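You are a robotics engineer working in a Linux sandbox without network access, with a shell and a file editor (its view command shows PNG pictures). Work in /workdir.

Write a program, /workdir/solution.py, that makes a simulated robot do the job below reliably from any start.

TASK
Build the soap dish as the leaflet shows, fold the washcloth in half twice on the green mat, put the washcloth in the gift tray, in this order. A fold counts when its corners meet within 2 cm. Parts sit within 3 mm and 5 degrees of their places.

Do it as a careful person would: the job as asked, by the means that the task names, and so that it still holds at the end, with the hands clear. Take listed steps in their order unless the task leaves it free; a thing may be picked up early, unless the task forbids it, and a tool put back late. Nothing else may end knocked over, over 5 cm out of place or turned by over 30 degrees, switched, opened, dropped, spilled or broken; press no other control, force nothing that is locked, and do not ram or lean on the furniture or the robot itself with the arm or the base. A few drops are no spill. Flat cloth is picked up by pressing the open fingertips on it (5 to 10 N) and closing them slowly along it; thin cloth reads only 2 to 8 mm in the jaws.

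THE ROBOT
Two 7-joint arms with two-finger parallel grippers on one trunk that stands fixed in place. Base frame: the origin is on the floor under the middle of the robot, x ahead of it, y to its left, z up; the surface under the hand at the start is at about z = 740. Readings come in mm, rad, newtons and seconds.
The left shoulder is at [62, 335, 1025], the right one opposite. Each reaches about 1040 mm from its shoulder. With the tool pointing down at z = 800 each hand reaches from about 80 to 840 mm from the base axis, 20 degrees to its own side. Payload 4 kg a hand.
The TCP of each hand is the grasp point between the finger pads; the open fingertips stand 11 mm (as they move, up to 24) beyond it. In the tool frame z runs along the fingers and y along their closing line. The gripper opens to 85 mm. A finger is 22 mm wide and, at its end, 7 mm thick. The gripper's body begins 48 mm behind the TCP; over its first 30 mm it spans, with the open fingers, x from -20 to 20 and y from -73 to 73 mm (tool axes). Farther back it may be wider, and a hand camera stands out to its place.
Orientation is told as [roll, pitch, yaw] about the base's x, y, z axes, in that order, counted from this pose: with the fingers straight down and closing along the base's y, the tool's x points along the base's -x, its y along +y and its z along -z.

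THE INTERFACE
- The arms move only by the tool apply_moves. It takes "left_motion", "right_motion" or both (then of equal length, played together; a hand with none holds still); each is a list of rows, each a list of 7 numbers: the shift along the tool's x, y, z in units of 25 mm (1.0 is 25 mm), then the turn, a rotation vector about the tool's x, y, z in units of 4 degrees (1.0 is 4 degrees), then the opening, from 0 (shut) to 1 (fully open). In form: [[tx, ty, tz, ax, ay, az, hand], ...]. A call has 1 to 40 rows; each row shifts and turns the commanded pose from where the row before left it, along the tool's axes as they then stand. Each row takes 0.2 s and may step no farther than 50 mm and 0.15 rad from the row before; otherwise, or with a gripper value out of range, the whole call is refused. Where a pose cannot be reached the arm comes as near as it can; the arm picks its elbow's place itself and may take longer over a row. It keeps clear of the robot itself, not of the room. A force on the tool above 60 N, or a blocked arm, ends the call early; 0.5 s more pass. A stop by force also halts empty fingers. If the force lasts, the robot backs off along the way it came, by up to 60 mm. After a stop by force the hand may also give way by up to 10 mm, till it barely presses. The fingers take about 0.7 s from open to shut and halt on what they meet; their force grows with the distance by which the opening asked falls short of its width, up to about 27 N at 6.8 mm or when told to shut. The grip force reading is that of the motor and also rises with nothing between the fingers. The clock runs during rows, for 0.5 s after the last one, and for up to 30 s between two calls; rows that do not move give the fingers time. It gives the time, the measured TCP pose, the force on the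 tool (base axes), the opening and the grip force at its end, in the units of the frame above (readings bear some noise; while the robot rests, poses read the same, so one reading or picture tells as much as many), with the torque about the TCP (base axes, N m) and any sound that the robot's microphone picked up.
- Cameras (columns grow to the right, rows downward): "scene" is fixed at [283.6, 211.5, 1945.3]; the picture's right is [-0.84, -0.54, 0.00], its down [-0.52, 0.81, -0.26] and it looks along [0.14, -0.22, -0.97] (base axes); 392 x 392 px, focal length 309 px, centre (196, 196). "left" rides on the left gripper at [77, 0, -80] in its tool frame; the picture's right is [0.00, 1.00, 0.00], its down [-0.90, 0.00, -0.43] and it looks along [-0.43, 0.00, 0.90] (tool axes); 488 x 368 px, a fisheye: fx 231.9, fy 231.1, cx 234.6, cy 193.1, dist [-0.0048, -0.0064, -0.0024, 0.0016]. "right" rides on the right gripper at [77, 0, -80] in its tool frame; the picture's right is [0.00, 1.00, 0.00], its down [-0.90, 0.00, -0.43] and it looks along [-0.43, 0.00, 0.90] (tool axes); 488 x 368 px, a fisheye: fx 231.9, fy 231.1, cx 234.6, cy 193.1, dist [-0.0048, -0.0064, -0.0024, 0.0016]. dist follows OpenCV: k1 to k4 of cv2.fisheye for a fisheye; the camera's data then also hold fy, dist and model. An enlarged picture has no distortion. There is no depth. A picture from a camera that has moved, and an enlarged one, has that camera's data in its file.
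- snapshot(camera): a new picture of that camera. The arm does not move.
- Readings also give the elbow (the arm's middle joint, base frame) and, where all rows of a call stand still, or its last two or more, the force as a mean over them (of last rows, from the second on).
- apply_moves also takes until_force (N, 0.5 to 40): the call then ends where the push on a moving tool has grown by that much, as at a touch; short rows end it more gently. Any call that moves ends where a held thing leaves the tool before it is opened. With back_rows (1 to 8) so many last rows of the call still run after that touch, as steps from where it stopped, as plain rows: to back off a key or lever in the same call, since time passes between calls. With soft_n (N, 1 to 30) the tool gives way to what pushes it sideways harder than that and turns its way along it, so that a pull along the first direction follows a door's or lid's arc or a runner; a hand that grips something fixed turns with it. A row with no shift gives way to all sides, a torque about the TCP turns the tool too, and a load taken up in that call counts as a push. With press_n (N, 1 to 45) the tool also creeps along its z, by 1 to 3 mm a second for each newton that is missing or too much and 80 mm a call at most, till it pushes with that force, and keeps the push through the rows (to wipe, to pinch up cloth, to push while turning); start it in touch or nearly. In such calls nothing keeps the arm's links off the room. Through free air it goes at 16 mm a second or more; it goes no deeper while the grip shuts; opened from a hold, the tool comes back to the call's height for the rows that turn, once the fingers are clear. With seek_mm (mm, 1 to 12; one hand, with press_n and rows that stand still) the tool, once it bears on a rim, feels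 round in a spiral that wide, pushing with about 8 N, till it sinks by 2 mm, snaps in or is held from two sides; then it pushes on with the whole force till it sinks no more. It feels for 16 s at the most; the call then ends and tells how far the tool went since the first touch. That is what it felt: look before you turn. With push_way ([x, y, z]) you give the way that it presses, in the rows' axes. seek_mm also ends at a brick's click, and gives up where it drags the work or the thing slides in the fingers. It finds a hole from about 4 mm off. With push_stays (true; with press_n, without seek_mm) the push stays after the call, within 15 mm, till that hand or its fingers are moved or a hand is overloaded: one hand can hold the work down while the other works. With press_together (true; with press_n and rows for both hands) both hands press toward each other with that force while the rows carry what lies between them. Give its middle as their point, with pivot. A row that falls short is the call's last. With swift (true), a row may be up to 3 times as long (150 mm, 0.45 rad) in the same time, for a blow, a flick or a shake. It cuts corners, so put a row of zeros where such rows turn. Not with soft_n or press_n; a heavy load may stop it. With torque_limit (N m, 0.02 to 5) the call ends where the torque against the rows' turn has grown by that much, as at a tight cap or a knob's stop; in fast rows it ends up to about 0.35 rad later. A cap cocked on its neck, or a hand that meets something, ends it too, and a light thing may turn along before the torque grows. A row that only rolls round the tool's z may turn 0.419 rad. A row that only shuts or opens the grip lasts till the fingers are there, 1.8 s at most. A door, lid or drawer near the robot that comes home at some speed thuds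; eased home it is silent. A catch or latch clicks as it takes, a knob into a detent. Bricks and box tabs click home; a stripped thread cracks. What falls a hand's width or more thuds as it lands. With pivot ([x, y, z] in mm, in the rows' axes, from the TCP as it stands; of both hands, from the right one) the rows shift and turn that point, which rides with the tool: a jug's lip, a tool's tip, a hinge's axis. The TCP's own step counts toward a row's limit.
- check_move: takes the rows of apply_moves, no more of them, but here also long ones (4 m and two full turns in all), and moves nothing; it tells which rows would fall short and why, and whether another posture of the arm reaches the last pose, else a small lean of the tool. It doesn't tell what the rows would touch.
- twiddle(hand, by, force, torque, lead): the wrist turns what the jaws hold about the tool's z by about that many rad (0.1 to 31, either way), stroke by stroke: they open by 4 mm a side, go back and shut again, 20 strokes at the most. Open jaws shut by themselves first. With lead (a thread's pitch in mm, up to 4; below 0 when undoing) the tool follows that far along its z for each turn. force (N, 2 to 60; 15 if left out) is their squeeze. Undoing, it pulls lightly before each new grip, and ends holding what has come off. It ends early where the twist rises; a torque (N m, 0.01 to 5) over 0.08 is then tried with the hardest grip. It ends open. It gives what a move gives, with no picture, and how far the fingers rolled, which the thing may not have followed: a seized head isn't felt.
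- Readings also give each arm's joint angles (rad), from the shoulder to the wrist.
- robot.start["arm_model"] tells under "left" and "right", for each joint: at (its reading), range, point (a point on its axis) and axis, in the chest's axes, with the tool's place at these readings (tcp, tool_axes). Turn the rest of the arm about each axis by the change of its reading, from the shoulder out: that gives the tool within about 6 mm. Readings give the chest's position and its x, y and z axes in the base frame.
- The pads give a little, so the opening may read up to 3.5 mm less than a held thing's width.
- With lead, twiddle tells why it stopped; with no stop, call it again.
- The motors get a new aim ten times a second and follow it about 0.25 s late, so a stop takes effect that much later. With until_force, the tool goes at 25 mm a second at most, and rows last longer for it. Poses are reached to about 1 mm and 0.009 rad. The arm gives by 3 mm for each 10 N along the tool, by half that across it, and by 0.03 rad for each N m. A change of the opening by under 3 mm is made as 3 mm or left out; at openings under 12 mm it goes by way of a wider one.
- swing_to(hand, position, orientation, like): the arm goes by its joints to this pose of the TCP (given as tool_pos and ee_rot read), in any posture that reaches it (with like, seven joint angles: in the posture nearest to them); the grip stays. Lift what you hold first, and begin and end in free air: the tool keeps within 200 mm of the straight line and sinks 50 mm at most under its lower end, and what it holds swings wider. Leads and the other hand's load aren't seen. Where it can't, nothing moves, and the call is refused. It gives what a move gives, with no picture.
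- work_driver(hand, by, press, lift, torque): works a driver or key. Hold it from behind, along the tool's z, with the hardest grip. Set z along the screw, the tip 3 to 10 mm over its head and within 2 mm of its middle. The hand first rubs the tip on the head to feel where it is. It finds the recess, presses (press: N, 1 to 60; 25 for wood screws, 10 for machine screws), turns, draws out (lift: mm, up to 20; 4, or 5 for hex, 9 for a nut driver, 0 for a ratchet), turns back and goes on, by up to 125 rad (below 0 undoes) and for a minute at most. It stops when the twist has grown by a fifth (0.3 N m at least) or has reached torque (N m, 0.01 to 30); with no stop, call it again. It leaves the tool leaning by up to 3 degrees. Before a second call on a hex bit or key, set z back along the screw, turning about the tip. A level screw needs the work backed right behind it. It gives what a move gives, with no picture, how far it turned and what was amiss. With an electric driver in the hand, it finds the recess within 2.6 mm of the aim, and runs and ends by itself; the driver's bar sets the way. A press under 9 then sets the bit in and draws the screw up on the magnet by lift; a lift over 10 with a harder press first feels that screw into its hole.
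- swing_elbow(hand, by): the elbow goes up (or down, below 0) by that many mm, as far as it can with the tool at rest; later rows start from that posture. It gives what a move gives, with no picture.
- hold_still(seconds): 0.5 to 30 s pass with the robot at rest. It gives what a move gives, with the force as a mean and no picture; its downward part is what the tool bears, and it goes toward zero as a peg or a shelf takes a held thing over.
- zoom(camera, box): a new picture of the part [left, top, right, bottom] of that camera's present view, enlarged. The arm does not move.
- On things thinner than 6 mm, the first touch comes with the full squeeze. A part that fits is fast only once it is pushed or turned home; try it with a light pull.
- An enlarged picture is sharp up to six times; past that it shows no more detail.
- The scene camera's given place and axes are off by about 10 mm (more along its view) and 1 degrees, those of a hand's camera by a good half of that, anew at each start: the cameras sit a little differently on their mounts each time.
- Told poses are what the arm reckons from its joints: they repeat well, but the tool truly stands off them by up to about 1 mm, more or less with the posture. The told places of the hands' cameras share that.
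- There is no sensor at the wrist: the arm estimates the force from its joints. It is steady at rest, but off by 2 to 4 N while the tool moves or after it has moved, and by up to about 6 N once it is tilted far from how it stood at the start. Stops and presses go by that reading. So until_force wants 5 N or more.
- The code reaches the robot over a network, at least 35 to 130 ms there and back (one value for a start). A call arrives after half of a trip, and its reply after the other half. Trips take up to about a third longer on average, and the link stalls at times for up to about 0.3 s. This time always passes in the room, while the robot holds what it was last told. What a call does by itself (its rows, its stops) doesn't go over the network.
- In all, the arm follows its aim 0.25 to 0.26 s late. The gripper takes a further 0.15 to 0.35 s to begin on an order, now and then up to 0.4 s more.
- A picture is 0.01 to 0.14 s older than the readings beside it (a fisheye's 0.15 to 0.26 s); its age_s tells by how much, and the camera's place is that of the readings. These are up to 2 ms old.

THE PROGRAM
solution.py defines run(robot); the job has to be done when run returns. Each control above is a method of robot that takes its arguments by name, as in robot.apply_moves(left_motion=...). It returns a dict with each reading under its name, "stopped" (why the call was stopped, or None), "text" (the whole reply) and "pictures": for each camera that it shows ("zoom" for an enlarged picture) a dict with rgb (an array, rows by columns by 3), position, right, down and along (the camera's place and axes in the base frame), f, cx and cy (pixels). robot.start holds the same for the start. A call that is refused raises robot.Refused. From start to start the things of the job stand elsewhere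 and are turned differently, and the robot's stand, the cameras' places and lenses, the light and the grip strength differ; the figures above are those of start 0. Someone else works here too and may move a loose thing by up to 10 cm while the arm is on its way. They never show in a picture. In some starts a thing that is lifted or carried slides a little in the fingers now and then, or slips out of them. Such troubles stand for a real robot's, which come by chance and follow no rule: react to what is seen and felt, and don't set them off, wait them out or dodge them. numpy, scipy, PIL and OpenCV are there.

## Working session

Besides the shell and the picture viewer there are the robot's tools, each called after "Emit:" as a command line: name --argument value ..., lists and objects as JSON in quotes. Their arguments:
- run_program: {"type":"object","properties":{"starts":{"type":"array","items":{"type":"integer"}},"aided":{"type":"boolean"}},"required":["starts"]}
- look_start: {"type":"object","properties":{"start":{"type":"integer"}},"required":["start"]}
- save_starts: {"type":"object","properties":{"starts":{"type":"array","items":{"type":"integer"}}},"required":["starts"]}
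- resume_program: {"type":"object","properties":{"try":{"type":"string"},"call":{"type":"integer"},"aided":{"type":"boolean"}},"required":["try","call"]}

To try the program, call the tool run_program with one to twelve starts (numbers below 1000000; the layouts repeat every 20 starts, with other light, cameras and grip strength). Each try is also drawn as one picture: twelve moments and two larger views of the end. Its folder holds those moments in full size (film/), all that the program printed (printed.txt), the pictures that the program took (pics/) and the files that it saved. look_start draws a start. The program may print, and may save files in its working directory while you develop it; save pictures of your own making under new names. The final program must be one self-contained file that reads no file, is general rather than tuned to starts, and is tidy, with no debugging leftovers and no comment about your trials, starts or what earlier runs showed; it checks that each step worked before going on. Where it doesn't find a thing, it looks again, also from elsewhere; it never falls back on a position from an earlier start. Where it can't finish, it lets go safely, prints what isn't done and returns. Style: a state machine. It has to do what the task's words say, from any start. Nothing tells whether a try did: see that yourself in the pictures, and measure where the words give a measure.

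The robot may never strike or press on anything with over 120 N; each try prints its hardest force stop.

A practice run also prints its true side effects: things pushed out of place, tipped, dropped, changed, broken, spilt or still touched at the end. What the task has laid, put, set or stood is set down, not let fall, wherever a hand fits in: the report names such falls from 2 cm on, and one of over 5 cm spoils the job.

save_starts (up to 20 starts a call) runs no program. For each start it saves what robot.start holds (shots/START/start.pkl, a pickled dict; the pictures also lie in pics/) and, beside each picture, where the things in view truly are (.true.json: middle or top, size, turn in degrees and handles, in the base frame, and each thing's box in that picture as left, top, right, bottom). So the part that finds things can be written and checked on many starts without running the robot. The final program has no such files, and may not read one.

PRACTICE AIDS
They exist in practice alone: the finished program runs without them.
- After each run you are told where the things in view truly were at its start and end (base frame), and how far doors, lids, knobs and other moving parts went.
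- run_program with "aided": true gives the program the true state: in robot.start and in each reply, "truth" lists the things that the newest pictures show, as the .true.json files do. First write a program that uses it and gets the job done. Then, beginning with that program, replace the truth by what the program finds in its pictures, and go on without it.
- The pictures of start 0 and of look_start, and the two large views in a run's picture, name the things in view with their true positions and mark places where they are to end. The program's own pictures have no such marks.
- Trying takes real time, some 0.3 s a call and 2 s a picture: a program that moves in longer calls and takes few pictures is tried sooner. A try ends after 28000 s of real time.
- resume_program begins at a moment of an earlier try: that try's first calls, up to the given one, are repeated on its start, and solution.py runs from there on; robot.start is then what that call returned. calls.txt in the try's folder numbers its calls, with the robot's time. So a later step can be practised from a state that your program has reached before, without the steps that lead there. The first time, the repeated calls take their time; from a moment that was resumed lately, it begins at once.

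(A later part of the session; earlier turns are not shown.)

```bash
cd /workdir; cat src/s25_plan.py src/s30_arms.py
```

```text
# ---------------------------------------------------------------- plans: pictures seen from straight above

class Plan:
    """A view redrawn as a square map of the level z; rows run along x and columns along y."""

    def __init__(self, view, centre, half, z, grain=1.0):
        self.grain = grain
        self.origin = np.asarray(centre[:2], float) - half
        steps = np.arange(round(2 * half / grain)) * grain
        self.xy = self.origin + np.stack(np.meshgrid(steps, steps, indexing='ij'), -1)
        self.pixels = view.project(np.dstack([self.xy, np.full(self.xy.shape[:2], z)]))
        self.rgb = view.colours(self.pixels)
        self.seen = np.pad(self.rgb[1:-1, 1:-1].any(2), 1)

    def disc(self, radius):
        size = 2 * round(radius / self.grain) + 1
        return cv2.getStructuringElement(cv2.MORPH_ELLIPSE, (size, size))

    def grown(self, mask, by):
        change = cv2.dilate if by > 0 else cv2.erode
        return change(mask.astype(np.uint8), self.disc(abs(by))) > 0

    def patches(self, mask):
        """The connected patches of a mask, the largest first."""
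        labels, count = ndimage.label(mask)
        return sorted((labels == label + 1 for label in range(count)), key=np.sum, reverse=True)


def tight_box(points):
    """The middle, the direction of the long sides, the length and the width of the least box round points."""
    middle, size, degrees = cv2.minAreaRect(points.astype(np.float32))
    return np.array(middle), math.radians(degrees) + PI / 2 * (size[0] < size[1]), max(size), min(size)


def near_edge(view):
    """Where the mat begins along x."""
    plan = Plan(view, view.eye, 320, MAT, 2.0)
    return plan.xy[plan.grown(is_green(plan.rgb), -4).sum(1) > 20, 0, 0].min() - 4


def grid_marks(view):
    """Pixels that lie on the mat's printed lines, and for each the axis that its line crosses."""
    plan = Plan(view, view.eye, 0.75 * (view.eye[2] - MAT), MAT, 0.5)
    bare = plan.grown(plan.grown(is_green(cv2.blur(plan.rgb, (5, 5))), 1), -7)
    shade = np.log(plan.rgb.sum(2) + 10)
    pixels, axes = [], []
    for axis in range(2):
        ridge = -ndimage.gaussian_filter1d(ndimage.uniform_filter1d(shade, 50, 1 - axis), 2.0, axis, order=2)
        ridge *= ndimage.minimum_filter1d(bare, 50, 1 - axis)
        if not ridge.any():
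            continue
        peaks = (ridge == ndimage.maximum_filter1d(ridge, 61, axis)) & (ridge > 2.5 * ridge[ridge != 0].std())
        peaks &= np.indices(peaks.shape)[1 - axis] % 30 == 0
        pixels.extend(plan.pixels[peaks])
        axes.extend([axis] * peaks.sum())
    return np.reshape(pixels, (-1, 2)), np.array(axes, int)


def fit_mount(views):
    """Finds how a camera sits on its hand from views of the mat's grid. Gives None if they don't tell."""
    marks = [grid_marks(view) for view in views]
    if min(np.bincount(axes, minlength=2).min() for _, axes in marks) < 8:
        return None

    def offsets(mount, origin):
        found = []
        for view, (pixels, axes) in zip(views, marks):
            view.remount(mount)
            across = view.on_level(pixels, MAT)[np.arange(len(axes)), axes]
            found.append(wrap(across - origin[axes], MAT_GRID[axes]))
        return np.concatenate(found)

    axes = np.concatenate([axes for _, axes in marks])
    phases = np.exp(2j * PI * offsets(np.zeros(6), np.zeros(2)) / MAT_GRID[axes])
    origin = [np.angle(phases[axes == axis].sum()) / (2 * PI) * MAT_GRID[axis] for axis in range(2)]
    guess = np.r_[np.zeros(6), origin]
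    for tolerance in (6.0, 2.0, 0.6):
        guess = least_squares(lambda x: np.r_[offsets(x[:6], x[6:]), x[:3] / 30, x[3:6] * 20], guess,
                              loss='cauchy', f_scale=tolerance, x_scale=[1, 1, 1, 0.005, 0.005, 0.005, 1, 1]).x
    print('mount', guess[:3].round(2), np.degrees(guess[3:6]).round(2), len(axes), np.median(abs(offsets(guess[:6], guess[6:]))).round(2))  #DEV
    return guess[:6] if np.median(abs(offsets(guess[:6], guess[6:]))) < 1.0 else None


def fit_gains(views):
    """The factors on red, green and blue that give the mat its plain colour."""
    red, blue = np.median(tints(np.concatenate([view.rgb[is_green(view.rgb)] for view in views])), axis=1)
    return np.exp([MAT_TINT[0] - red, 0, MAT_TINT[1] - blue]).astype(np.float32)


# ---------------------------------------------------------------- arms

def bearing(hand, point):
    return heading(np.asarray(point[:2]) - SHOULDER[hand][:2])


def wrist_yaw(hand, point, yaw, period=PI):
    """Of the yaws that differ from this one by whole periods, the one in the middle of the wrist's range."""
    middle = bearing(hand, point) + PI
    return middle + wrap(yaw - middle, period)


def shortfall(hand, place):
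    """How far the wrist would have to be beyond its reach, outward or inward, at this pose."""
    span = length(place[:3] - HAND_LENGTH * tool_axes(place)[:, 2] - SHOULDER[hand])
    return max(span - ARM_REACH, ARM_FOLDED - span, 0.0)


def lookout(point, height, yaw, pitch=0.2):
    """The pose that puts the hand's camera this high over a point of the mat."""
    place = pose(point[0], point[1], MAT + height, yaw, pitch)
    place[:3] -= tool_axes(place) @ CAMERA
    return place


def within_reach(hand, place):
    """This pose, pitched no more than the arm needs to reach it, or as helps most."""
    options = [place + pose(0, 0, 0, pitch=pitch) for pitch in sorted(np.arange(-11, 12) * 0.05, key=abs)]
    return min(options, key=lambda option: shortfall(hand, option))


class Arms:
    """Both arms with their grippers and cameras."""

    def __init__(self, robot):
        self.robot = robot
        self.reading = robot.hold_still(seconds=0.5)
        self.asked = {hand: min(self.width(hand), FULL_WIDTH) for hand in HANDS}
        self.mount = {hand: np.zeros(6) for hand in HANDS}
        self.gains = {hand: np.ones(3, np.float32) for hand in HANDS}
        self.lens = {hand: robot.snapshot(camera=hand)['pictures'][hand] for hand in HANDS}

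    def width(self, hand):
        return self.reading[hand + '_width']

    def place(self, hand):
        """The measured pose, with a yaw that counts the wrist's whole turns."""
        point = self.reading[hand + '_tool_pos']
        roll, pitch, yaw = self.reading[hand + '_ee_rot']
        rough = PI + bearing(hand, point) - SIDE[hand] * self.reading[hand + '_joint angles'][6]
        return pose(*point, rough + wrap(yaw - rough), pitch, roll)

    def play(self, paths, **options):
        """Plays (pose, width) paths of equal length. Gives the reason if that was stopped."""
        for first in range(0, len(next(iter(paths.values()))), 40):
            motions = {}
            for hand, path in paths.items():
                before, rows = self.place(hand), []
                for place, width in path[first:first + 40]:
                    axes = tool_axes(before)
                    shift = (place[:3] - before[:3]) @ axes / 25
                    turn = Rotation.from_matrix(axes.T @ tool_axes(place)).as_rotvec(degrees=True) / 4
                    rows.append([*shift.tolist(), *turn.tolist(), float(width) / FULL_WIDTH])
                    before, self.asked[hand] = place, width
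                motions[hand + '_motion'] = rows
            self.reading = self.robot.apply_moves(**motions, **options)
            for line in self.reading['text'].split('\n'):  #DEV
                if any(w in line for w in ('reach', 'heard', 'sound', 'left the', 'blocked', 'above')): print('  !!', line[:170])  #DEV
            if self.reading['stopped']:
                return self.reading['stopped']
            if any(length(self.place(hand)[:3] - path[:first + 40][-1][0][:3]) > 15 for hand, path in paths.items()):
                return 'fell short'
        return None

    def move(self, routes, width=None, step=40.0, rest=0, **options):
        """Takes each hand along straight lines through its poses, in step with the other hand."""
        paths = {hand: [] for hand in routes}
        starts = {hand: self.place(hand) for hand in routes}
        for goals in zip(*routes.values()):
            legs = {hand: goal - starts[hand] for hand, goal in zip(routes, goals)}
            count = math.ceil(max(max(length(leg[:3]) / step, length(leg[3:]) / 0.12, 1) for leg in legs.values()))
            for hand, leg in legs.items():
                opening = self.asked[hand] if width is None else width
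                paths[hand] += [(starts[hand] + leg * (row + 1) / count, opening) for row in range(count)]
                starts[hand] = starts[hand] + leg
        return self.play({hand: path + path[-1:] * rest for hand, path in paths.items()}, **options)

    def go(self, hand, *goals, **options):
        return self.move({hand: goals}, **options)

    def travel(self, hand, goal, **options):
        """Goes to a pose, rising first if it lies higher and coming down last if it lies lower."""
        start = self.place(hand)
        climb = goal[2] - start[2]
        corner = raised(start, min(climb, 40)) if climb > 0 else raised(goal, min(-climb, 40))
        return self.go(hand, corner, goal, **options)

    def grip(self, hand, *widths, **options):
        return self.play({hand: [(self.place(hand), width) for width in widths]}, **options)

    def swing(self, hand, goal):
        """Goes to a pose by the joints, ending with the elbow up and the wrist in the middle of its range."""
        self.reading = self.robot.swing_to(hand=hand, position=goal[:3].tolist(), orientation=goal[3:].tolist(),
                                           like=[0, 0.4, 0, 1.5, 0, 1.2, 0])

    def look(self, hand, point, radius):
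        """An enlarged view of what lies within the radius of a point."""
        place, lens = self.place(hand), self.lens[hand]
        local = ((np.asarray(point[:3]) - place[:3]) @ tool_axes(place) - CAMERA) @ CAMERA_AXES
        off_axis = math.atan2(length(local[:2]), local[2])
        centre = [lens['cx'], lens['cy']] + lens['f'] * off_axis * unit(heading(local))
        half = min(lens['f'] * math.atan2(radius, length(local)), 170.0)
        centre = np.clip(centre, half + 8, np.array(lens['rgb'].shape[1::-1]) - half - 8)
        reply = self.robot.zoom(camera=hand, box=np.r_[centre - half, centre + half].tolist())
        self.truth = reply.get('truth')  #DEV
        return View(reply['pictures']['zoom'], self.mount[hand], self.gains[hand], place, self.width(hand))
```

```bash
cd /workdir; cat src/s27_shapes.py
```

```text
# ---------------------------------------------------------------- rigid things

class Shape:
    """A rigid thing made of boxes (pairs of opposite corners), with tests for three kinds of colour:
    its own, that of its background, and that of things which may cover it.
    Its outline is trusted only above the height lowest.
    """

    def __init__(self, boxes, colour, backing, cover, spacing, lowest=-math.inf):
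        self.boxes = np.sort(np.array(boxes, float), axis=1)
        self.colour, self.backing, self.cover = colour, backing, cover
        self.half, self.top = self.boxes[:, 1, :2].max(0), self.boxes[:, 1, 2].max()
        points, ways = [], []
        for box, axis in itertools.product(self.boxes, range(3)):
            count = math.ceil((box[1, axis] - box[0, axis]) / spacing)
            steps = box[0, axis] + (np.arange(count) + 0.5) / count * (box[1, axis] - box[0, axis])
            for one, other in itertools.product(box[:, (axis + 1) % 3], box[:, (axis + 2) % 3]):
                edge = np.column_stack([steps, np.full(count, one), np.full(count, other)])
                points.append(np.roll(edge, axis, axis=1))
                ways.append(np.tile(np.eye(3)[axis], (count, 1)))
        points, ways = np.concatenate(points), np.concatenate(ways)
        keep = points[:, 2] > lowest
        self.points, self.ways = points[keep], ways[keep]

    def outline(self, view, place):
        """Points of the outline that the view shows, and the outward ways there, in the shape's axes."""
        eye = (view.eye - place[:3]) @ axes_of(place)
        outward = np.cross(self.ways, self.points - eye)
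        outward /= length(outward)[:, None] + 1e-9
        before, after = (rays_meet(self.boxes, eye, self.points + step * outward) for step in (-0.2, 0.2))
        outward *= np.where(before, 1, -1)[:, None]
        points, outward = self.points[before != after], outward[before != after]
        beyond = placed(points + 1.5 * outward, place)
        shown = (rays_meet(self.boxes, eye, points - 1.5 * outward) & ~rays_meet(self.boxes, eye, points + 1.5 * outward)
                 & ~view.behind_fingers(beyond) & view.shows(beyond))
        return points[shown], outward[shown]

    def stencils(self, yaw, grain):
        """Filters that average a plan over the shape's footprint, turned by yaw, and over a band around it."""
        count = math.ceil((length(self.boxes[..., :2]).max() + 14) / grain)
        local = turned(np.stack(np.mgrid[-count:count + 1, -count:count + 1], -1) * grain, -yaw)[..., None, :]
        gap = np.maximum(self.boxes[:, 0, :2] - local, local - self.boxes[:, 1, :2]).max(-1).min(-1)
        return [(part / part.sum()).astype(np.float32) for part in (gap <= 0, (gap > 5) & (gap < 11))]

    def candidates(self, view, centre, half, z):
        """Rough poses at the height z at which the view shows something like this shape, the likeliest first."""
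        grain = 2.0 if self.boxes.max() < 100 else 4.0
        plan = Plan(view, centre, half, z + self.top, grain)
        blank = np.isnan(plan.rgb[..., 0])
        masks = [np.where(blank, 0.6, test(plan.rgb) | self.cover(plan.rgb)).astype(np.float32)
                 for test in (self.colour, self.backing)]
        yaws = np.arange(36) * PI / 36
        scores = np.array([sum(cv2.filter2D(mask, -1, stencil, borderType=cv2.BORDER_CONSTANT)
                               for mask, stencil in zip(masks, self.stencils(yaw, grain))) - 1 for yaw in yaws])
        best, found = cv2.GaussianBlur(scores.max(0), (0, 0), 0.8), []
        while best.max() > 0.45 and len(found) < 16:
            cell = np.unravel_index(best.argmax(), best.shape)
            found.append(pose(*plan.xy[cell], z, yaws[scores[:, cell[0], cell[1]].argmax()]))
            local = abs(turned(plan.xy - plan.xy[cell], -found[-1][5]))
            best[(local < self.half + [15, 7]).all(-1)] = 0
        return found

    def edges(self, view, place, reach):
        """Pairs the outline with the edges of the shape's colour that lie within reach of it.

        Gives the points, their outward ways, the edges' pixels, the ways in the picture (a pixel's width
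        long, in mm), and which points have an edge. Points under a cover are left out.
        """
        points, outward = self.outline(view, place)
        if len(points) < 12:
            return None
        pixels = view.project(placed(points, place))
        ways = view.project(placed(points + outward, place)) - pixels
        scale = length(ways)[:, None] + 1e-9
        ways /= scale
        margin = 3
        half = int(np.clip(reach * np.median(scale), 2, 60)) + margin
        steps = np.arange(-half, half + 1)
        middle = steps[margin:-margin]
        strips = view.colours(pixels[:, None] + steps[None, :, None] * ways[:, None])
        blank = ndimage.maximum_filter1d(np.isnan(strips[..., 0]), 2 * margin + 1)[:, margin:-margin]
        strips = np.nan_to_num(strips)
        tint = np.stack(tints(strips), -1)
        score = length(tint[:, 4:] - tint[:, :-4])[:, 1:-1] * (1 - 0.5 * abs(middle) / half)
        score *= self.colour(strips)[:, :-2 * margin] & self.backing(strips)[:, 2 * margin:] & ~blank
        best, found = score.argmax(1), score.max(1) > 0.08
        hues = strips[np.arange(len(points))[:, None], best[:, None] + np.arange(2 * margin + 1)]
        hues -= hues.mean(-1, keepdims=True)
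        contrast = hues[:, :1] - hues[:, -1:]
        share = ((hues - hues[:, -1:]) * contrast).sum(-1) / ((contrast ** 2).sum(-1) + 1e-9)
        offset = middle[best] - margin - 0.5 + np.clip(share, 0, 1).sum(1)
        bare = found | ~(self.cover(strips[:, half]) | blank[:, half - margin])
        return [part[bare] for part in (points, outward, pixels + offset[:, None] * ways, ways / scale, found)]

    def fit(self, view, guess, slack, reach, partly=False):
        """Moves a pose till the outline lies on the picture's edges; slack tells how far each part may be off.

        Gives the pose and a grade from 0 to 1: the share of the outline that matches, as a mean over its
        four sides or, if the shape is only partly in sight, over all that shows.
        """
        def misses(change):
            return ((view.project(placed(points, guess + change * slack)) - edges) * ways).sum(1)

        change = np.zeros(6)
        for span in (reach, reach, reach / 2, 2.0, 1.2):
            pairs = self.edges(view, guess + change * slack, span)
            if pairs is None or pairs[-1].sum() < 12:
                return guess, 0.0
            points, outward, edges, ways, found = pairs
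            tolerance = max(span / 2, 1.8 * np.median(length(ways)))
            for _ in range(5):
                miss = misses(change)
                slopes = np.column_stack([(misses(change + 1e-3 * step) - miss) / 1e-3 for step in np.eye(6)])
                weighted = slopes.T * found / (1 + (2 * miss / tolerance) ** 2)
                change -= np.linalg.solve(weighted @ slopes + np.eye(6), weighted @ miss + change)
        matched = found & (abs(misses(change)) < tolerance + 0.1)
        sides = np.round(np.arctan2(outward[:, 1], outward[:, 0]) / (PI / 2)) % 4
        shares = [matched[sides == side].mean() if (sides == side).sum() >= 5 else 0.0 for side in range(4)]
        return guess + change * slack, matched.mean() if partly else np.mean(shares)

    def find(self, view, centre, half, z, slack):
        """All poses about a centre at which the view shows this shape."""
        fits = [self.fit(view, guess, slack, 8.0) for guess in self.candidates(view, centre, half, z)]
        return [place for place, grade in fits if grade > GOOD_GRADE]


def block(size, colour, spacing, lowest=-math.inf):
    half = np.array(size) / 2
    return Shape([[-half, half]], colour, lambda rgb: ~colour(rgb), is_nothing, spacing, lowest)


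def frame_boxes():
    boxes = []
    for side in (-1, 1):
        boxes.append([[-81, side * 34.3, 0], [81, side * 39, 17]])
        boxes.append([[-81, side * 22.2, 0], [81, side * 34.3, POCKET_FLOOR]])
        boxes.append([[side * 69, -22.2, 0], [side * 79, 22.2, 8.8]])
        for start, end in zip([-81] + [u + 6.8 for u in POCKETS], [u - 6.8 for u in POCKETS] + [81]):
            boxes.append([[start, side * 22.2, POCKET_FLOOR], [end, side * 34.3, 17]])
    return boxes


POCKETS = (-65, -39, -13, 13, 39, 65)
POCKET_FLOOR = 10.0
TRAY_FLOOR = 745.0
FRAME = Shape(frame_boxes(), is_brown, is_green, is_part, 2.0, lowest=9.5)
TRAY = Shape([[[-134, -109, 0], [134, 109, 24]]], is_white, is_green, is_goods, 5.0, lowest=5)
SLAT = block((66.6, 11.8, 18), is_tan, 1.0)
SEATED_SLAT = block((66.6, 11.8, 18), is_pale, 1.0, lowest=0)
TOPPLED_SLAT = block((66.6, 17.8, 12), is_tan, 1.0)
SOAP = block((77.4, 51.4, 25), is_violet, 1.5)

GOOD_GRADE = 0.6
LYING = pose(20, 20, 0.2, 0.3)              # slack of a thing that lies flat at a known height
KNOWN = pose(0.3, 0.3, 0.2, 0.004)           # ... that has just been measured
LOOSE = pose(20, 20, 4, 0.3, 0.1)           # ... that may lie on something
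GRIPPED = pose(10, 10, 0.1, 0.01, 0.005)    # ... that sits in the fingers as it was taken
SLIPPED = pose(10, 10, 4, 0.01, 0.2)        # ... that has moved in them


Part = namedtuple('Part', 'shape place')


def best_fit(view, shapes, guess):
    """The part, of any of these shapes, that best matches a view near a guessed pose, and its grade."""
    fits = [(shape, *shape.fit(view, guess, LOOSE, 8.0)) for shape in shapes]
    return max(((Part(shape, place), grade * (place[2] - shape.top > MAT - 9)) for shape, place, grade in fits),
               key=lambda fit: fit[1])


def seat(frame, pocket):
    """The pose of a slat in this pocket of the frame."""
    return pose(*placed(np.array([pocket, 0, POCKET_FLOOR + SLAT.top]), frame), frame[5] + PI / 2)


def soap_seat(frame):
    return raised(frame, POCKET_FLOOR + 2 * SLAT.top + SOAP.top)
```

```bash
cd /workdir; cat src/s40_dish.py
```

```text
# ---------------------------------------------------------------- the soap dish

READY = {'left': pose(430, 230, 1000, PI), 'right': pose(430, -330, 1000, PI)}
PARKED = {'left': pose(330, 400, 1000, PI), 'right': pose(330, -400, 1000, PI)}
CARRY = 776.0                   # a part's underside clears the tray's rim and the other parts
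RIM = FRAME.top - POCKET_FLOOR  # how deep the pockets are
HOVER = 38.0                    # how far over a grasp the hand stops to look

# A grip turns the hand by turn against the part, shuts from opening to size and reaches bite below the
# part's top; along and across set it off from the part's middle. Each list has its best grip first.
Grip = namedtuple('Grip', 'turn size opening bite along across lean', defaults=(0, 0, 0))
GRIPS = {
    SLAT: [Grip(0, 12, 22, 7), Grip(0, 12, 17, 7), Grip(0, 12, 17, 7, 14), Grip(0, 12, 17, 7, -14),
           Grip(PI / 2, 67, 75, 7)],
    TOPPLED_SLAT: [Grip(PI / 2, 67, 77, 6, lean=-0.5), Grip(PI / 2, 67, 77, 3, lean=0.8)],
    SOAP: [Grip(0, 52, 66, 16), Grip(0, 52, 59, 12), Grip(PI / 2, 78, 85, 14)],
}
ASKEW_GRIPS = [Grip(0, 14, 30, 7), Grip(PI / 2, 67, 85, 7), Grip(0, 14, 30, 7, 16), Grip(0, 14, 30, 7, -16)]
PAIR_GRIPS = [Grip(PI / 2, 67, 85, 7, across=side * 10) for side in (1, -1)]

# A lump is what shows of a slat that lies askew, or of two that touch.
Lump = namedtuple('Lump', 'place width')


def grip_spot(place, grip, height=0.0):
    return placed(np.array([grip.along, grip.across, height]), place)


def grasp_pose(part, grip):
    """The right tool's pose for this grip, leaning if it has to reach."""
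    tips = grip_spot(part.place, grip, part.shape.top - grip.bite)
    depth = tip_depth(grip.size)
    grasp = pose(*tips[:2], tips[2] + depth, wrist_yaw('right', tips, part.place[5] + grip.turn), grip.lean)
    if not grip.lean:
        grasp = within_reach('right', grasp)
    grasp[:3] = tips - depth * tool_axes(grasp)[:, 2]
    return grasp


def tool_for(tool, part, goal):
    """The right tool's pose that brings a part which it holds to the goal, or to the goal turned end for end."""
    moved = follow(tool, part, goal)
    return follow(tool, part, goal + pose(0, 0, 0, wrist_yaw('right', moved, moved[5]) - moved[5]))


def outside(points, centre, yaw, half):
    """How far points lie outside an upright box of these half sizes; below zero if they are within it."""
    return (abs(turned(points[..., :2] - centre[:2], -yaw)) - half).max(-1)


def outside_fingers(points, place, grip):
    return outside(points, grip_spot(place, grip), place[5] + grip.turn, [11, grip.opening / 2 + 12])


class DishStates:
    """The states that build the dish, all with the right hand. Each returns the next state."""

    def scan(self, spots, height):
        """Views from over these spots, one after the other."""
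        for spot in spots:
            place = within_reach('right', lookout([max(spot[0], 350), spot[1]], height, PI))
            if shortfall('right', place) < 10:
                self.arms.travel('right', place, width=FULL_WIDTH, rest=2)
                yield self.arms.look('right', [*spot, MAT], 1.1 * height)

    def look_down(self, thing, yaw):
        """A close view from over a thing, with the seated slats blanked out of it."""
        yaw = wrist_yaw('right', thing, yaw)
        self.arms.travel('right', within_reach('right', lookout(thing, 170, yaw, 0.0)), width=FULL_WIDTH, rest=2)
        return self.arms.look('right', [*thing[:2], MAT + 20], 115).without(self.seated_slats())

    def locate(self, shape, near):
        """Finds the frame or the tray on the mat, looking first where it was last seen."""
        spots = ([] if near is None else [near[:2]]) + [(x, y) for x in (560, 400, 700) for y in (-280, -80, -450)]
        for view in self.scan(spots, 340 if shape is TRAY else 280):
            found = shape.find(view, view.eye, 330, MAT, LYING)
            if found:
                place = found[0]
                if near is not None:
                    place[5] = near[5] + wrap(place[5] - near[5], PI)
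                return place
        raise Trouble('the tray was not found' if shape is TRAY else 'the frame was not found')

    def view_frame(self):
        """Measures the frame from above, searching for it if it has been moved."""
        for _ in range(3):
            view = self.look_down(self.frame, self.frame[5] + PI / 2)
            frame, grade = FRAME.fit(view, self.frame, LYING, 6.0)
            print('    frame', (frame - self.frame)[[0, 1, 2]].round(1), 'grade %.2f' % grade)  #DEV
            if grade > GOOD_GRADE:
                self.frame = frame
                return view
            self.frame = self.locate(FRAME, self.frame)
        raise Trouble('the frame could not be measured')

    def seated_slats(self):
        return [Part(SLAT, seat(self.frame, pocket)) for pocket in POCKETS if pocket not in self.empty]

    def is_seated(self, view, pocket):
        goal = seat(self.frame, pocket)
        slat, grade = SEATED_SLAT.fit(view, goal, LYING, 2.5, partly=True)
        print('    seated?', pocket, ((slat - goal)[:3] @ axes_of(goal)).round(1), (slat - goal)[5].round(3), '%.2f' % grade)  #DEV
        return grade > 0.5 and length(slat[:2] - goal[:2]) < 2.2 and abs(slat[5] - goal[5]) < 0.05

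    def inspect_dish(self):
        """Looks at the dish and goes on with whatever it lacks."""
        view = self.view_frame()
        if self.just_set and self.is_seated(view, self.empty[0]):
            self.empty.pop(0)
        self.just_set = False
        if self.empty:
            self.lump = self.nearest_lump(view.without(self.seated_slats()), self.frame, 150)
            in_way = self.lump and outside(self.lump.place, self.frame, self.frame[5], FRAME.half) < 28
            return self.grab_lump if in_way else self.find_parts
        return self.inspect_soap

    def inspect_soap(self):
        view, goal = self.arms.look('right', raised(self.frame, 40), 100), soap_seat(self.frame)
        soap, grade = SOAP.fit(view, goal, LYING, 10.0)
        print('    soap', (soap - goal).round(2), grade)  #DEV
        if grade < GOOD_GRADE:
            return self.find_parts
        if length(soap[:2] - goal[:2]) < 1.8 and abs(soap[5] - goal[5]) < 0.05:
            self.done.add('dish')
            return self.plan_work
        self.parts = [Part(SOAP, soap)]
        return self.pick_part

    def over_tray(self, points, margin=0.0):
        return outside(points, self.tray, self.tray[5], TRAY.half) < margin

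    def nearest_lump(self, view, centre, half):
        """The slat-sized patch of wood that lies nearest a centre, or None."""
        plan = Plan(view, centre, half, MAT + 20)
        wood = is_pale(plan.rgb) & (is_tan(plan.rgb) | ~self.over_tray(plan.xy, 25))
        wood &= view.on_level(plan.pixels.reshape(-1, 2), MAT)[:, 0].reshape(wood.shape) > self.edge + 2
        wood = plan.grown(plan.grown(wood, -3), 3)
        joined = wood | plan.grown(wood, 12) & np.isnan(plan.rgb[..., 0])
        joined = wood | plan.grown(plan.grown(joined, -5), 5)
        lumps = []
        for patch in plan.patches(joined):
            middle, yaw, long, wide = tight_box(plan.xy[patch])
            whole = plan.seen[plan.grown(patch, 2)].all()
            print('    patch', middle.round(), round(yaw, 2), round(long), round(wide)) if long > 20 else 0  #DEV
            if whole and 35 < long < 100 and 8 < wide < 60 and all(length(middle - ghost) > 15 for ghost in self.ghosts):
                lumps.append(Lump(pose(*middle, MAT + 20, yaw), wide))
        return min(lumps, key=lambda lump: length(lump.place[:2] - centre[:2]), default=None)

    def loose_parts(self, view):
        """The soap and the slats that a view shows to lie free."""
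        view, parts = view.without(self.seated_slats() if self.empty else []), []
        for shapes in ([SOAP], [SLAT, TOPPLED_SLAT]):
            for guess in shapes[0].candidates(view, view.eye, 230, MAT + 3 + shapes[0].top):
                part, grade = best_fit(view, shapes, guess)
                taken = [other.place[:2] for other in parts] + self.ghosts
                if grade > GOOD_GRADE and all(length(part.place[:2] - other) > 10 for other in taken):
                    parts.append(part)
        return parts

    def wanted(self):
        return [part for part in self.parts if (part.shape is SOAP) != bool(self.empty)]

    def find_parts(self):
        """Looks for the next part in the tray, then by the frame, then farther round them."""
        middle = (self.tray[:2] + self.frame[:2]) / 2
        around = [middle + offset for offset in ([0, 0], [0, 200], [0, -200], [230, 0], [-120, 170], [-120, -170])]
        for number, view in enumerate(self.scan([self.tray[:2], self.frame[:2] + [40, 0]] + around, 250)):
            self.parts = self.loose_parts(view)
            if number == 0:
                tray, grade = TRAY.fit(view, self.tray, LYING, 8.0)
                print('    tray', (tray - self.tray)[:2].round(1), 'grade %.2f' % grade, len(self.parts))  #DEV
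                self.tray = tray if grade > GOOD_GRADE else self.locate(TRAY, self.tray)
                self.stock = self.parts
            if self.wanted():
                return self.pick_part
            self.lump = self.empty and self.nearest_lump(view.without(self.seated_slats()), view.eye, 170)
            if self.lump:
                return self.grab_lump
        if self.ghosts:
            self.ghosts = []
            return self.inspect_dish
        raise Trouble('a slat was not found' if self.empty else 'the soap was not found')

    def obstacles(self, but):
        """Points on the edges of the tray, the dish and the loose parts, but for a part at one place."""
        loose = [part for part in self.stock + self.parts if length(part.place[:2] - but[:2]) > 10]
        things = [Part(TRAY, self.tray), Part(FRAME, self.frame)] + self.seated_slats() + loose
        return np.concatenate([placed(shape.points, place) for shape, place in things])

    def failures(self, place, grip):
        return sum(grip == old and length(place[:2] - spot[:2]) < 15 for spot, old in self.failed_grips)

    def merit(self, part, grip):
        """Rates a grip by the room for its fingers, the arm's reach, its rank and how often it has failed."""
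        grasp, points = grasp_pose(part, grip), self.obstacles(part.place)
        points = points[points[:, 2] > min(part.place[2] + part.shape.top - grip.bite - 3, MAT + 20)]
        room = outside_fingers(points, part.place, grip).min()
        reach = max(shortfall('right', raised(grasp, height)) for height in (0, HOVER))
        rank = GRIPS[part.shape].index(grip)
        return min(room, 2) - reach - 3 * abs(grasp[4] - grip.lean) - 0.7 * rank - 8 * self.failures(part.place, grip)

    def close_look(self, rough, grip):
        """Hovers over a part and gives it as it truly lies; None for a part that is gone or a slat that lies askew."""
        self.arms.travel('right', raised(grasp_pose(rough, grip), HOVER), width=max(grip.opening, 30), rest=2)
        view = self.arms.look('right', rough.place, 65)
        (shape, place), grade = best_fit(view, [SOAP] if rough.shape is SOAP else [SLAT, TOPPLED_SLAT], rough.place)
        print('    close', '%.2f' % grade, place.round(2), shape.top, tuple(np.round(grip, 1).tolist()))  #DEV
        floor = TRAY_FLOOR if self.over_tray(place) else MAT
        if grade > 0.7 and abs(place[2] - shape.top - floor) < 5 and abs(place[4]) < 0.08:
            return Part(shape, shape.fit(view, pose(*place[:2], floor + shape.top, place[5]), LYING, 3.0)[0])
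        return Part(shape, place) if shape is SOAP and grade > GOOD_GRADE else None

    def pick_part(self):
        """Takes whichever wanted part gives the best grip."""
        rough, grip = max(((part, grip) for part in self.wanted() for grip in GRIPS[part.shape]),
                          key=lambda choice: self.merit(*choice))
        part = self.close_look(rough, grip)
        if part and part.shape is not rough.shape and not self.failures(part.place, grip):
            self.failed_grips.append((part.place, grip))
            self.parts = [part]
            return self.pick_part
        if part and part.shape is rough.shape and self.take(part, grip):
            if part.shape is TOPPLED_SLAT or abs(self.holding - grip.size) > 2.5:
                return self.put_aside
            return self.set_soap if part.shape is SOAP else self.set_slat
        self.failed_grips.append((rough.place, grip))
        if rough.shape is not SOAP and (part is None or len(self.failed_grips) > 2):
            self.lump = Lump(rough.place, 0)
            return self.grab_lump
        return self.inspect_dish

    def grab_lump(self):
        """Takes a slat that lies askew or against another, reaching as low as what lies round it allows."""
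        rough = self.lump.place
        lump = self.nearest_lump(self.look_down(rough, rough[5]), rough, 90)
        if lump is None or length(lump.place[:2] - rough[:2]) > 25:
            self.ghosts.append(rough[:2])
            return self.find_parts
        points, floor = self.obstacles(lump.place), TRAY_FLOOR if self.over_tray(lump.place) else MAT
        levels = {grip: points[outside_fingers(points, lump.place, grip) < -2, 2].max(initial=floor + 2) + 1.5
                  for grip in (PAIR_GRIPS if lump.width > 25 else []) + ASKEW_GRIPS}
        grip = min(levels, key=lambda grip: levels[grip] + 30 * self.failures(lump.place, grip) + list(levels).index(grip))
        print('    lump', lump.place.round(2), round(lump.width), tuple(np.round(grip, 1).tolist()), levels[grip].round())  #DEV
        part = Part(SLAT, pose(*lump.place[:2], levels[grip] + grip.bite - SLAT.top, lump.place[5]))
        self.arms.travel('right', raised(grasp_pose(part, grip), HOVER), width=grip.opening)
        if self.take(part, grip):
            return self.put_aside
        self.failed_grips.append((lump.place, grip))
        return self.inspect_dish

    def take(self, part, grip):
        """Goes down round a part, shuts the fingers on it and lifts it. Tells whether they hold it."""
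        arms, grasp, shut = self.arms, grasp_pose(part, grip), max(grip.size - 14, 0)
        arms.go('right', raised(grasp, 24), width=grip.opening, rest=1)
        arms.go('right', grasp, step=3, until_force=7)
        landed = arms.place('right')[2] > grasp[2] + 0.6 * grip.bite
        if not landed:
            arms.grip('right', shut)
        print('    take', (arms.place('right')[2] - grasp[2]).round(1), arms.width('right'))  #DEV
        if landed or arms.width('right') < shut + 7:
            arms.grip('right', grip.opening)
            arms.go('right', raised(grasp, HOVER))
            return False
        self.held, self.held_by, self.holding, self.misses = part, arms.place('right'), arms.width('right'), 0
        arms.go('right', raised(self.held_by, max(CARRY + part.shape.top - part.place[2], 15)), step=15, rest=2)
        if self.still_holds():
            self.failed_grips = []
        return self.still_holds()

    def still_holds(self):
        if self.holding and self.arms.width('right') < self.arms.asked['right'] + 6:
            print('    LOST', self.arms.width('right'))  #DEV
            self.holding = None
        return self.holding is not None

    def let_go(self, gap, rise):
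        """Opens the fingers by a gap and draws them straight up."""
        self.arms.grip('right', min(self.arms.width('right') + gap, FULL_WIDTH))
        self.holding = None
        self.arms.go('right', raised(self.arms.place('right'), rise), step=15)

    def measure_held(self):
        """The held part's pose as the camera sees it, or None if that isn't plain to see."""
        shape, tool = self.held.shape, self.arms.place('right')
        expected = follow(self.held.place, self.held_by, tool)
        view = self.arms.look('right', expected, shape.boxes.max() + 18)
        place, grade = shape.fit(view, expected, GRIPPED, 4.0, partly=True)
        print('    held', ((place - expected)[:3] @ axes_of(expected)).round(1), '%.2f' % grade)  #DEV
        if grade < 0.75:
            slipped, slipped_grade = shape.fit(view, expected, SLIPPED, 14.0, partly=True)
            print('    slipped?', ((slipped - expected)[:3] @ axes_of(expected)).round(1), slipped[4].round(2), '%.2f' % slipped_grade)  #DEV
            if slipped_grade > grade + 0.2:
                place, grade = slipped, slipped_grade
        return place if grade > GOOD_GRADE else None

    def line_up(self, place_in):
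        """Brings the held part over its place in the frame and measures both. Gives the tool's pose for
        setting it down, or None if the part is lost, sits badly in the fingers or the frame has been moved.
        """
        arms, goal = self.arms, place_in(self.frame)
        over = raised(tool_for(self.held_by, self.held.place, goal), max(CARRY + self.held.shape.top - goal[2], 12))
        if shortfall('right', over) > 15:
            return None
        arms.travel('right', over, step=30, rest=2)
        held = self.measure_held() if self.still_holds() else None
        if held is None:
            return None
        view = arms.look('right', (2 * goal + self.frame) / 3, 95).without(self.seated_slats() + [(self.held.shape, held)])
        frame, grade = FRAME.fit(view, self.frame, KNOWN, 2.0, partly=True)
        print('    frame', (frame - self.frame)[[0, 1, 2]].round(1), 'grade %.2f' % grade)  #DEV
        return tool_for(arms.place('right'), held, place_in(frame)) if grade > 0.5 else None

    def set_slat(self):
        """Lowers the slat into the first empty pocket; if it meets the rim, lifts it and aims anew."""
        arms, pocket = self.arms, self.empty[0]
        goal = self.line_up(lambda frame: seat(frame, pocket))
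        if goal is None:
            return self.put_aside
        print('    correction', (goal - arms.place('right')).round(2))  #DEV
        arms.go('right', raised(goal, 17), raised(goal, RIM + 3), step=10)
        arms.go('right', raised(goal, -1.5), step=1.7, until_force=5)
        print('    short by', (arms.place('right') - goal).round(1)[:3])  #DEV
        if not self.still_holds():
            return self.put_aside
        if arms.place('right')[2] - goal[2] > 2.5:
            self.misses += 1
            arms.go('right', raised(goal, 20), step=10)
            return self.set_slat if self.misses < 3 else self.put_aside
        self.let_go(4, 30)
        self.just_set = True
        return self.inspect_dish

    def set_soap(self):
        goal = self.line_up(soap_seat)
        if goal is None:
            return self.put_aside
        self.arms.go('right', raised(goal, 6), step=10)
        self.arms.go('right', raised(goal, -4), step=1.7, until_force=5)
        print('    short by', (self.arms.place('right') - goal).round(1)[:3])  #DEV
        self.let_go(12, 40)
        return self.inspect_dish

    def put_aside(self):
        """Sets the held part down where the tray has most room, to be taken anew; a toppled slat is stood up."""
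        if self.still_holds():
            shape, place = self.held
            roll, height = 0.0, shape.top
            if shape is TOPPLED_SLAT:
                roll, height = math.copysign(1.35, self.held_by[4] * math.sin(self.held_by[5] - place[5])), 10.5
            spots = [pose(*placed(np.array([x, y, TRAY_FLOOR - MAT + height]), self.tray), self.tray[5] + turn, 0, roll)
                     for x in range(-90, 91, 10) for y in range(-70, 71, 10) for turn in (0, PI / 2)]
            tools, points = [tool_for(self.held_by, place, spot) for spot in spots], self.obstacles(place)
            goal = tools[np.argmax([outside(points, spot, spot[5], shape.half + 18).min()
                                    - shortfall('right', raised(tool, HOVER)) for spot, tool in zip(spots, tools)])]
            print('    aside', goal.round(2))  #DEV
            self.arms.travel('right', raised(goal, CARRY + 10 - TRAY_FLOOR), step=30)
            self.arms.go('right', raised(goal, -10), step=3, until_force=6)
            self.let_go(12, HOVER)
            self.stock = self.stock + [Part(shape, follow(place, self.held_by, goal))]
        elif self.arms.place('right')[2] < CARRY + 30:
            self.arms.go('right', raised(self.arms.place('right'), 30))
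        return self.inspect_dish
```

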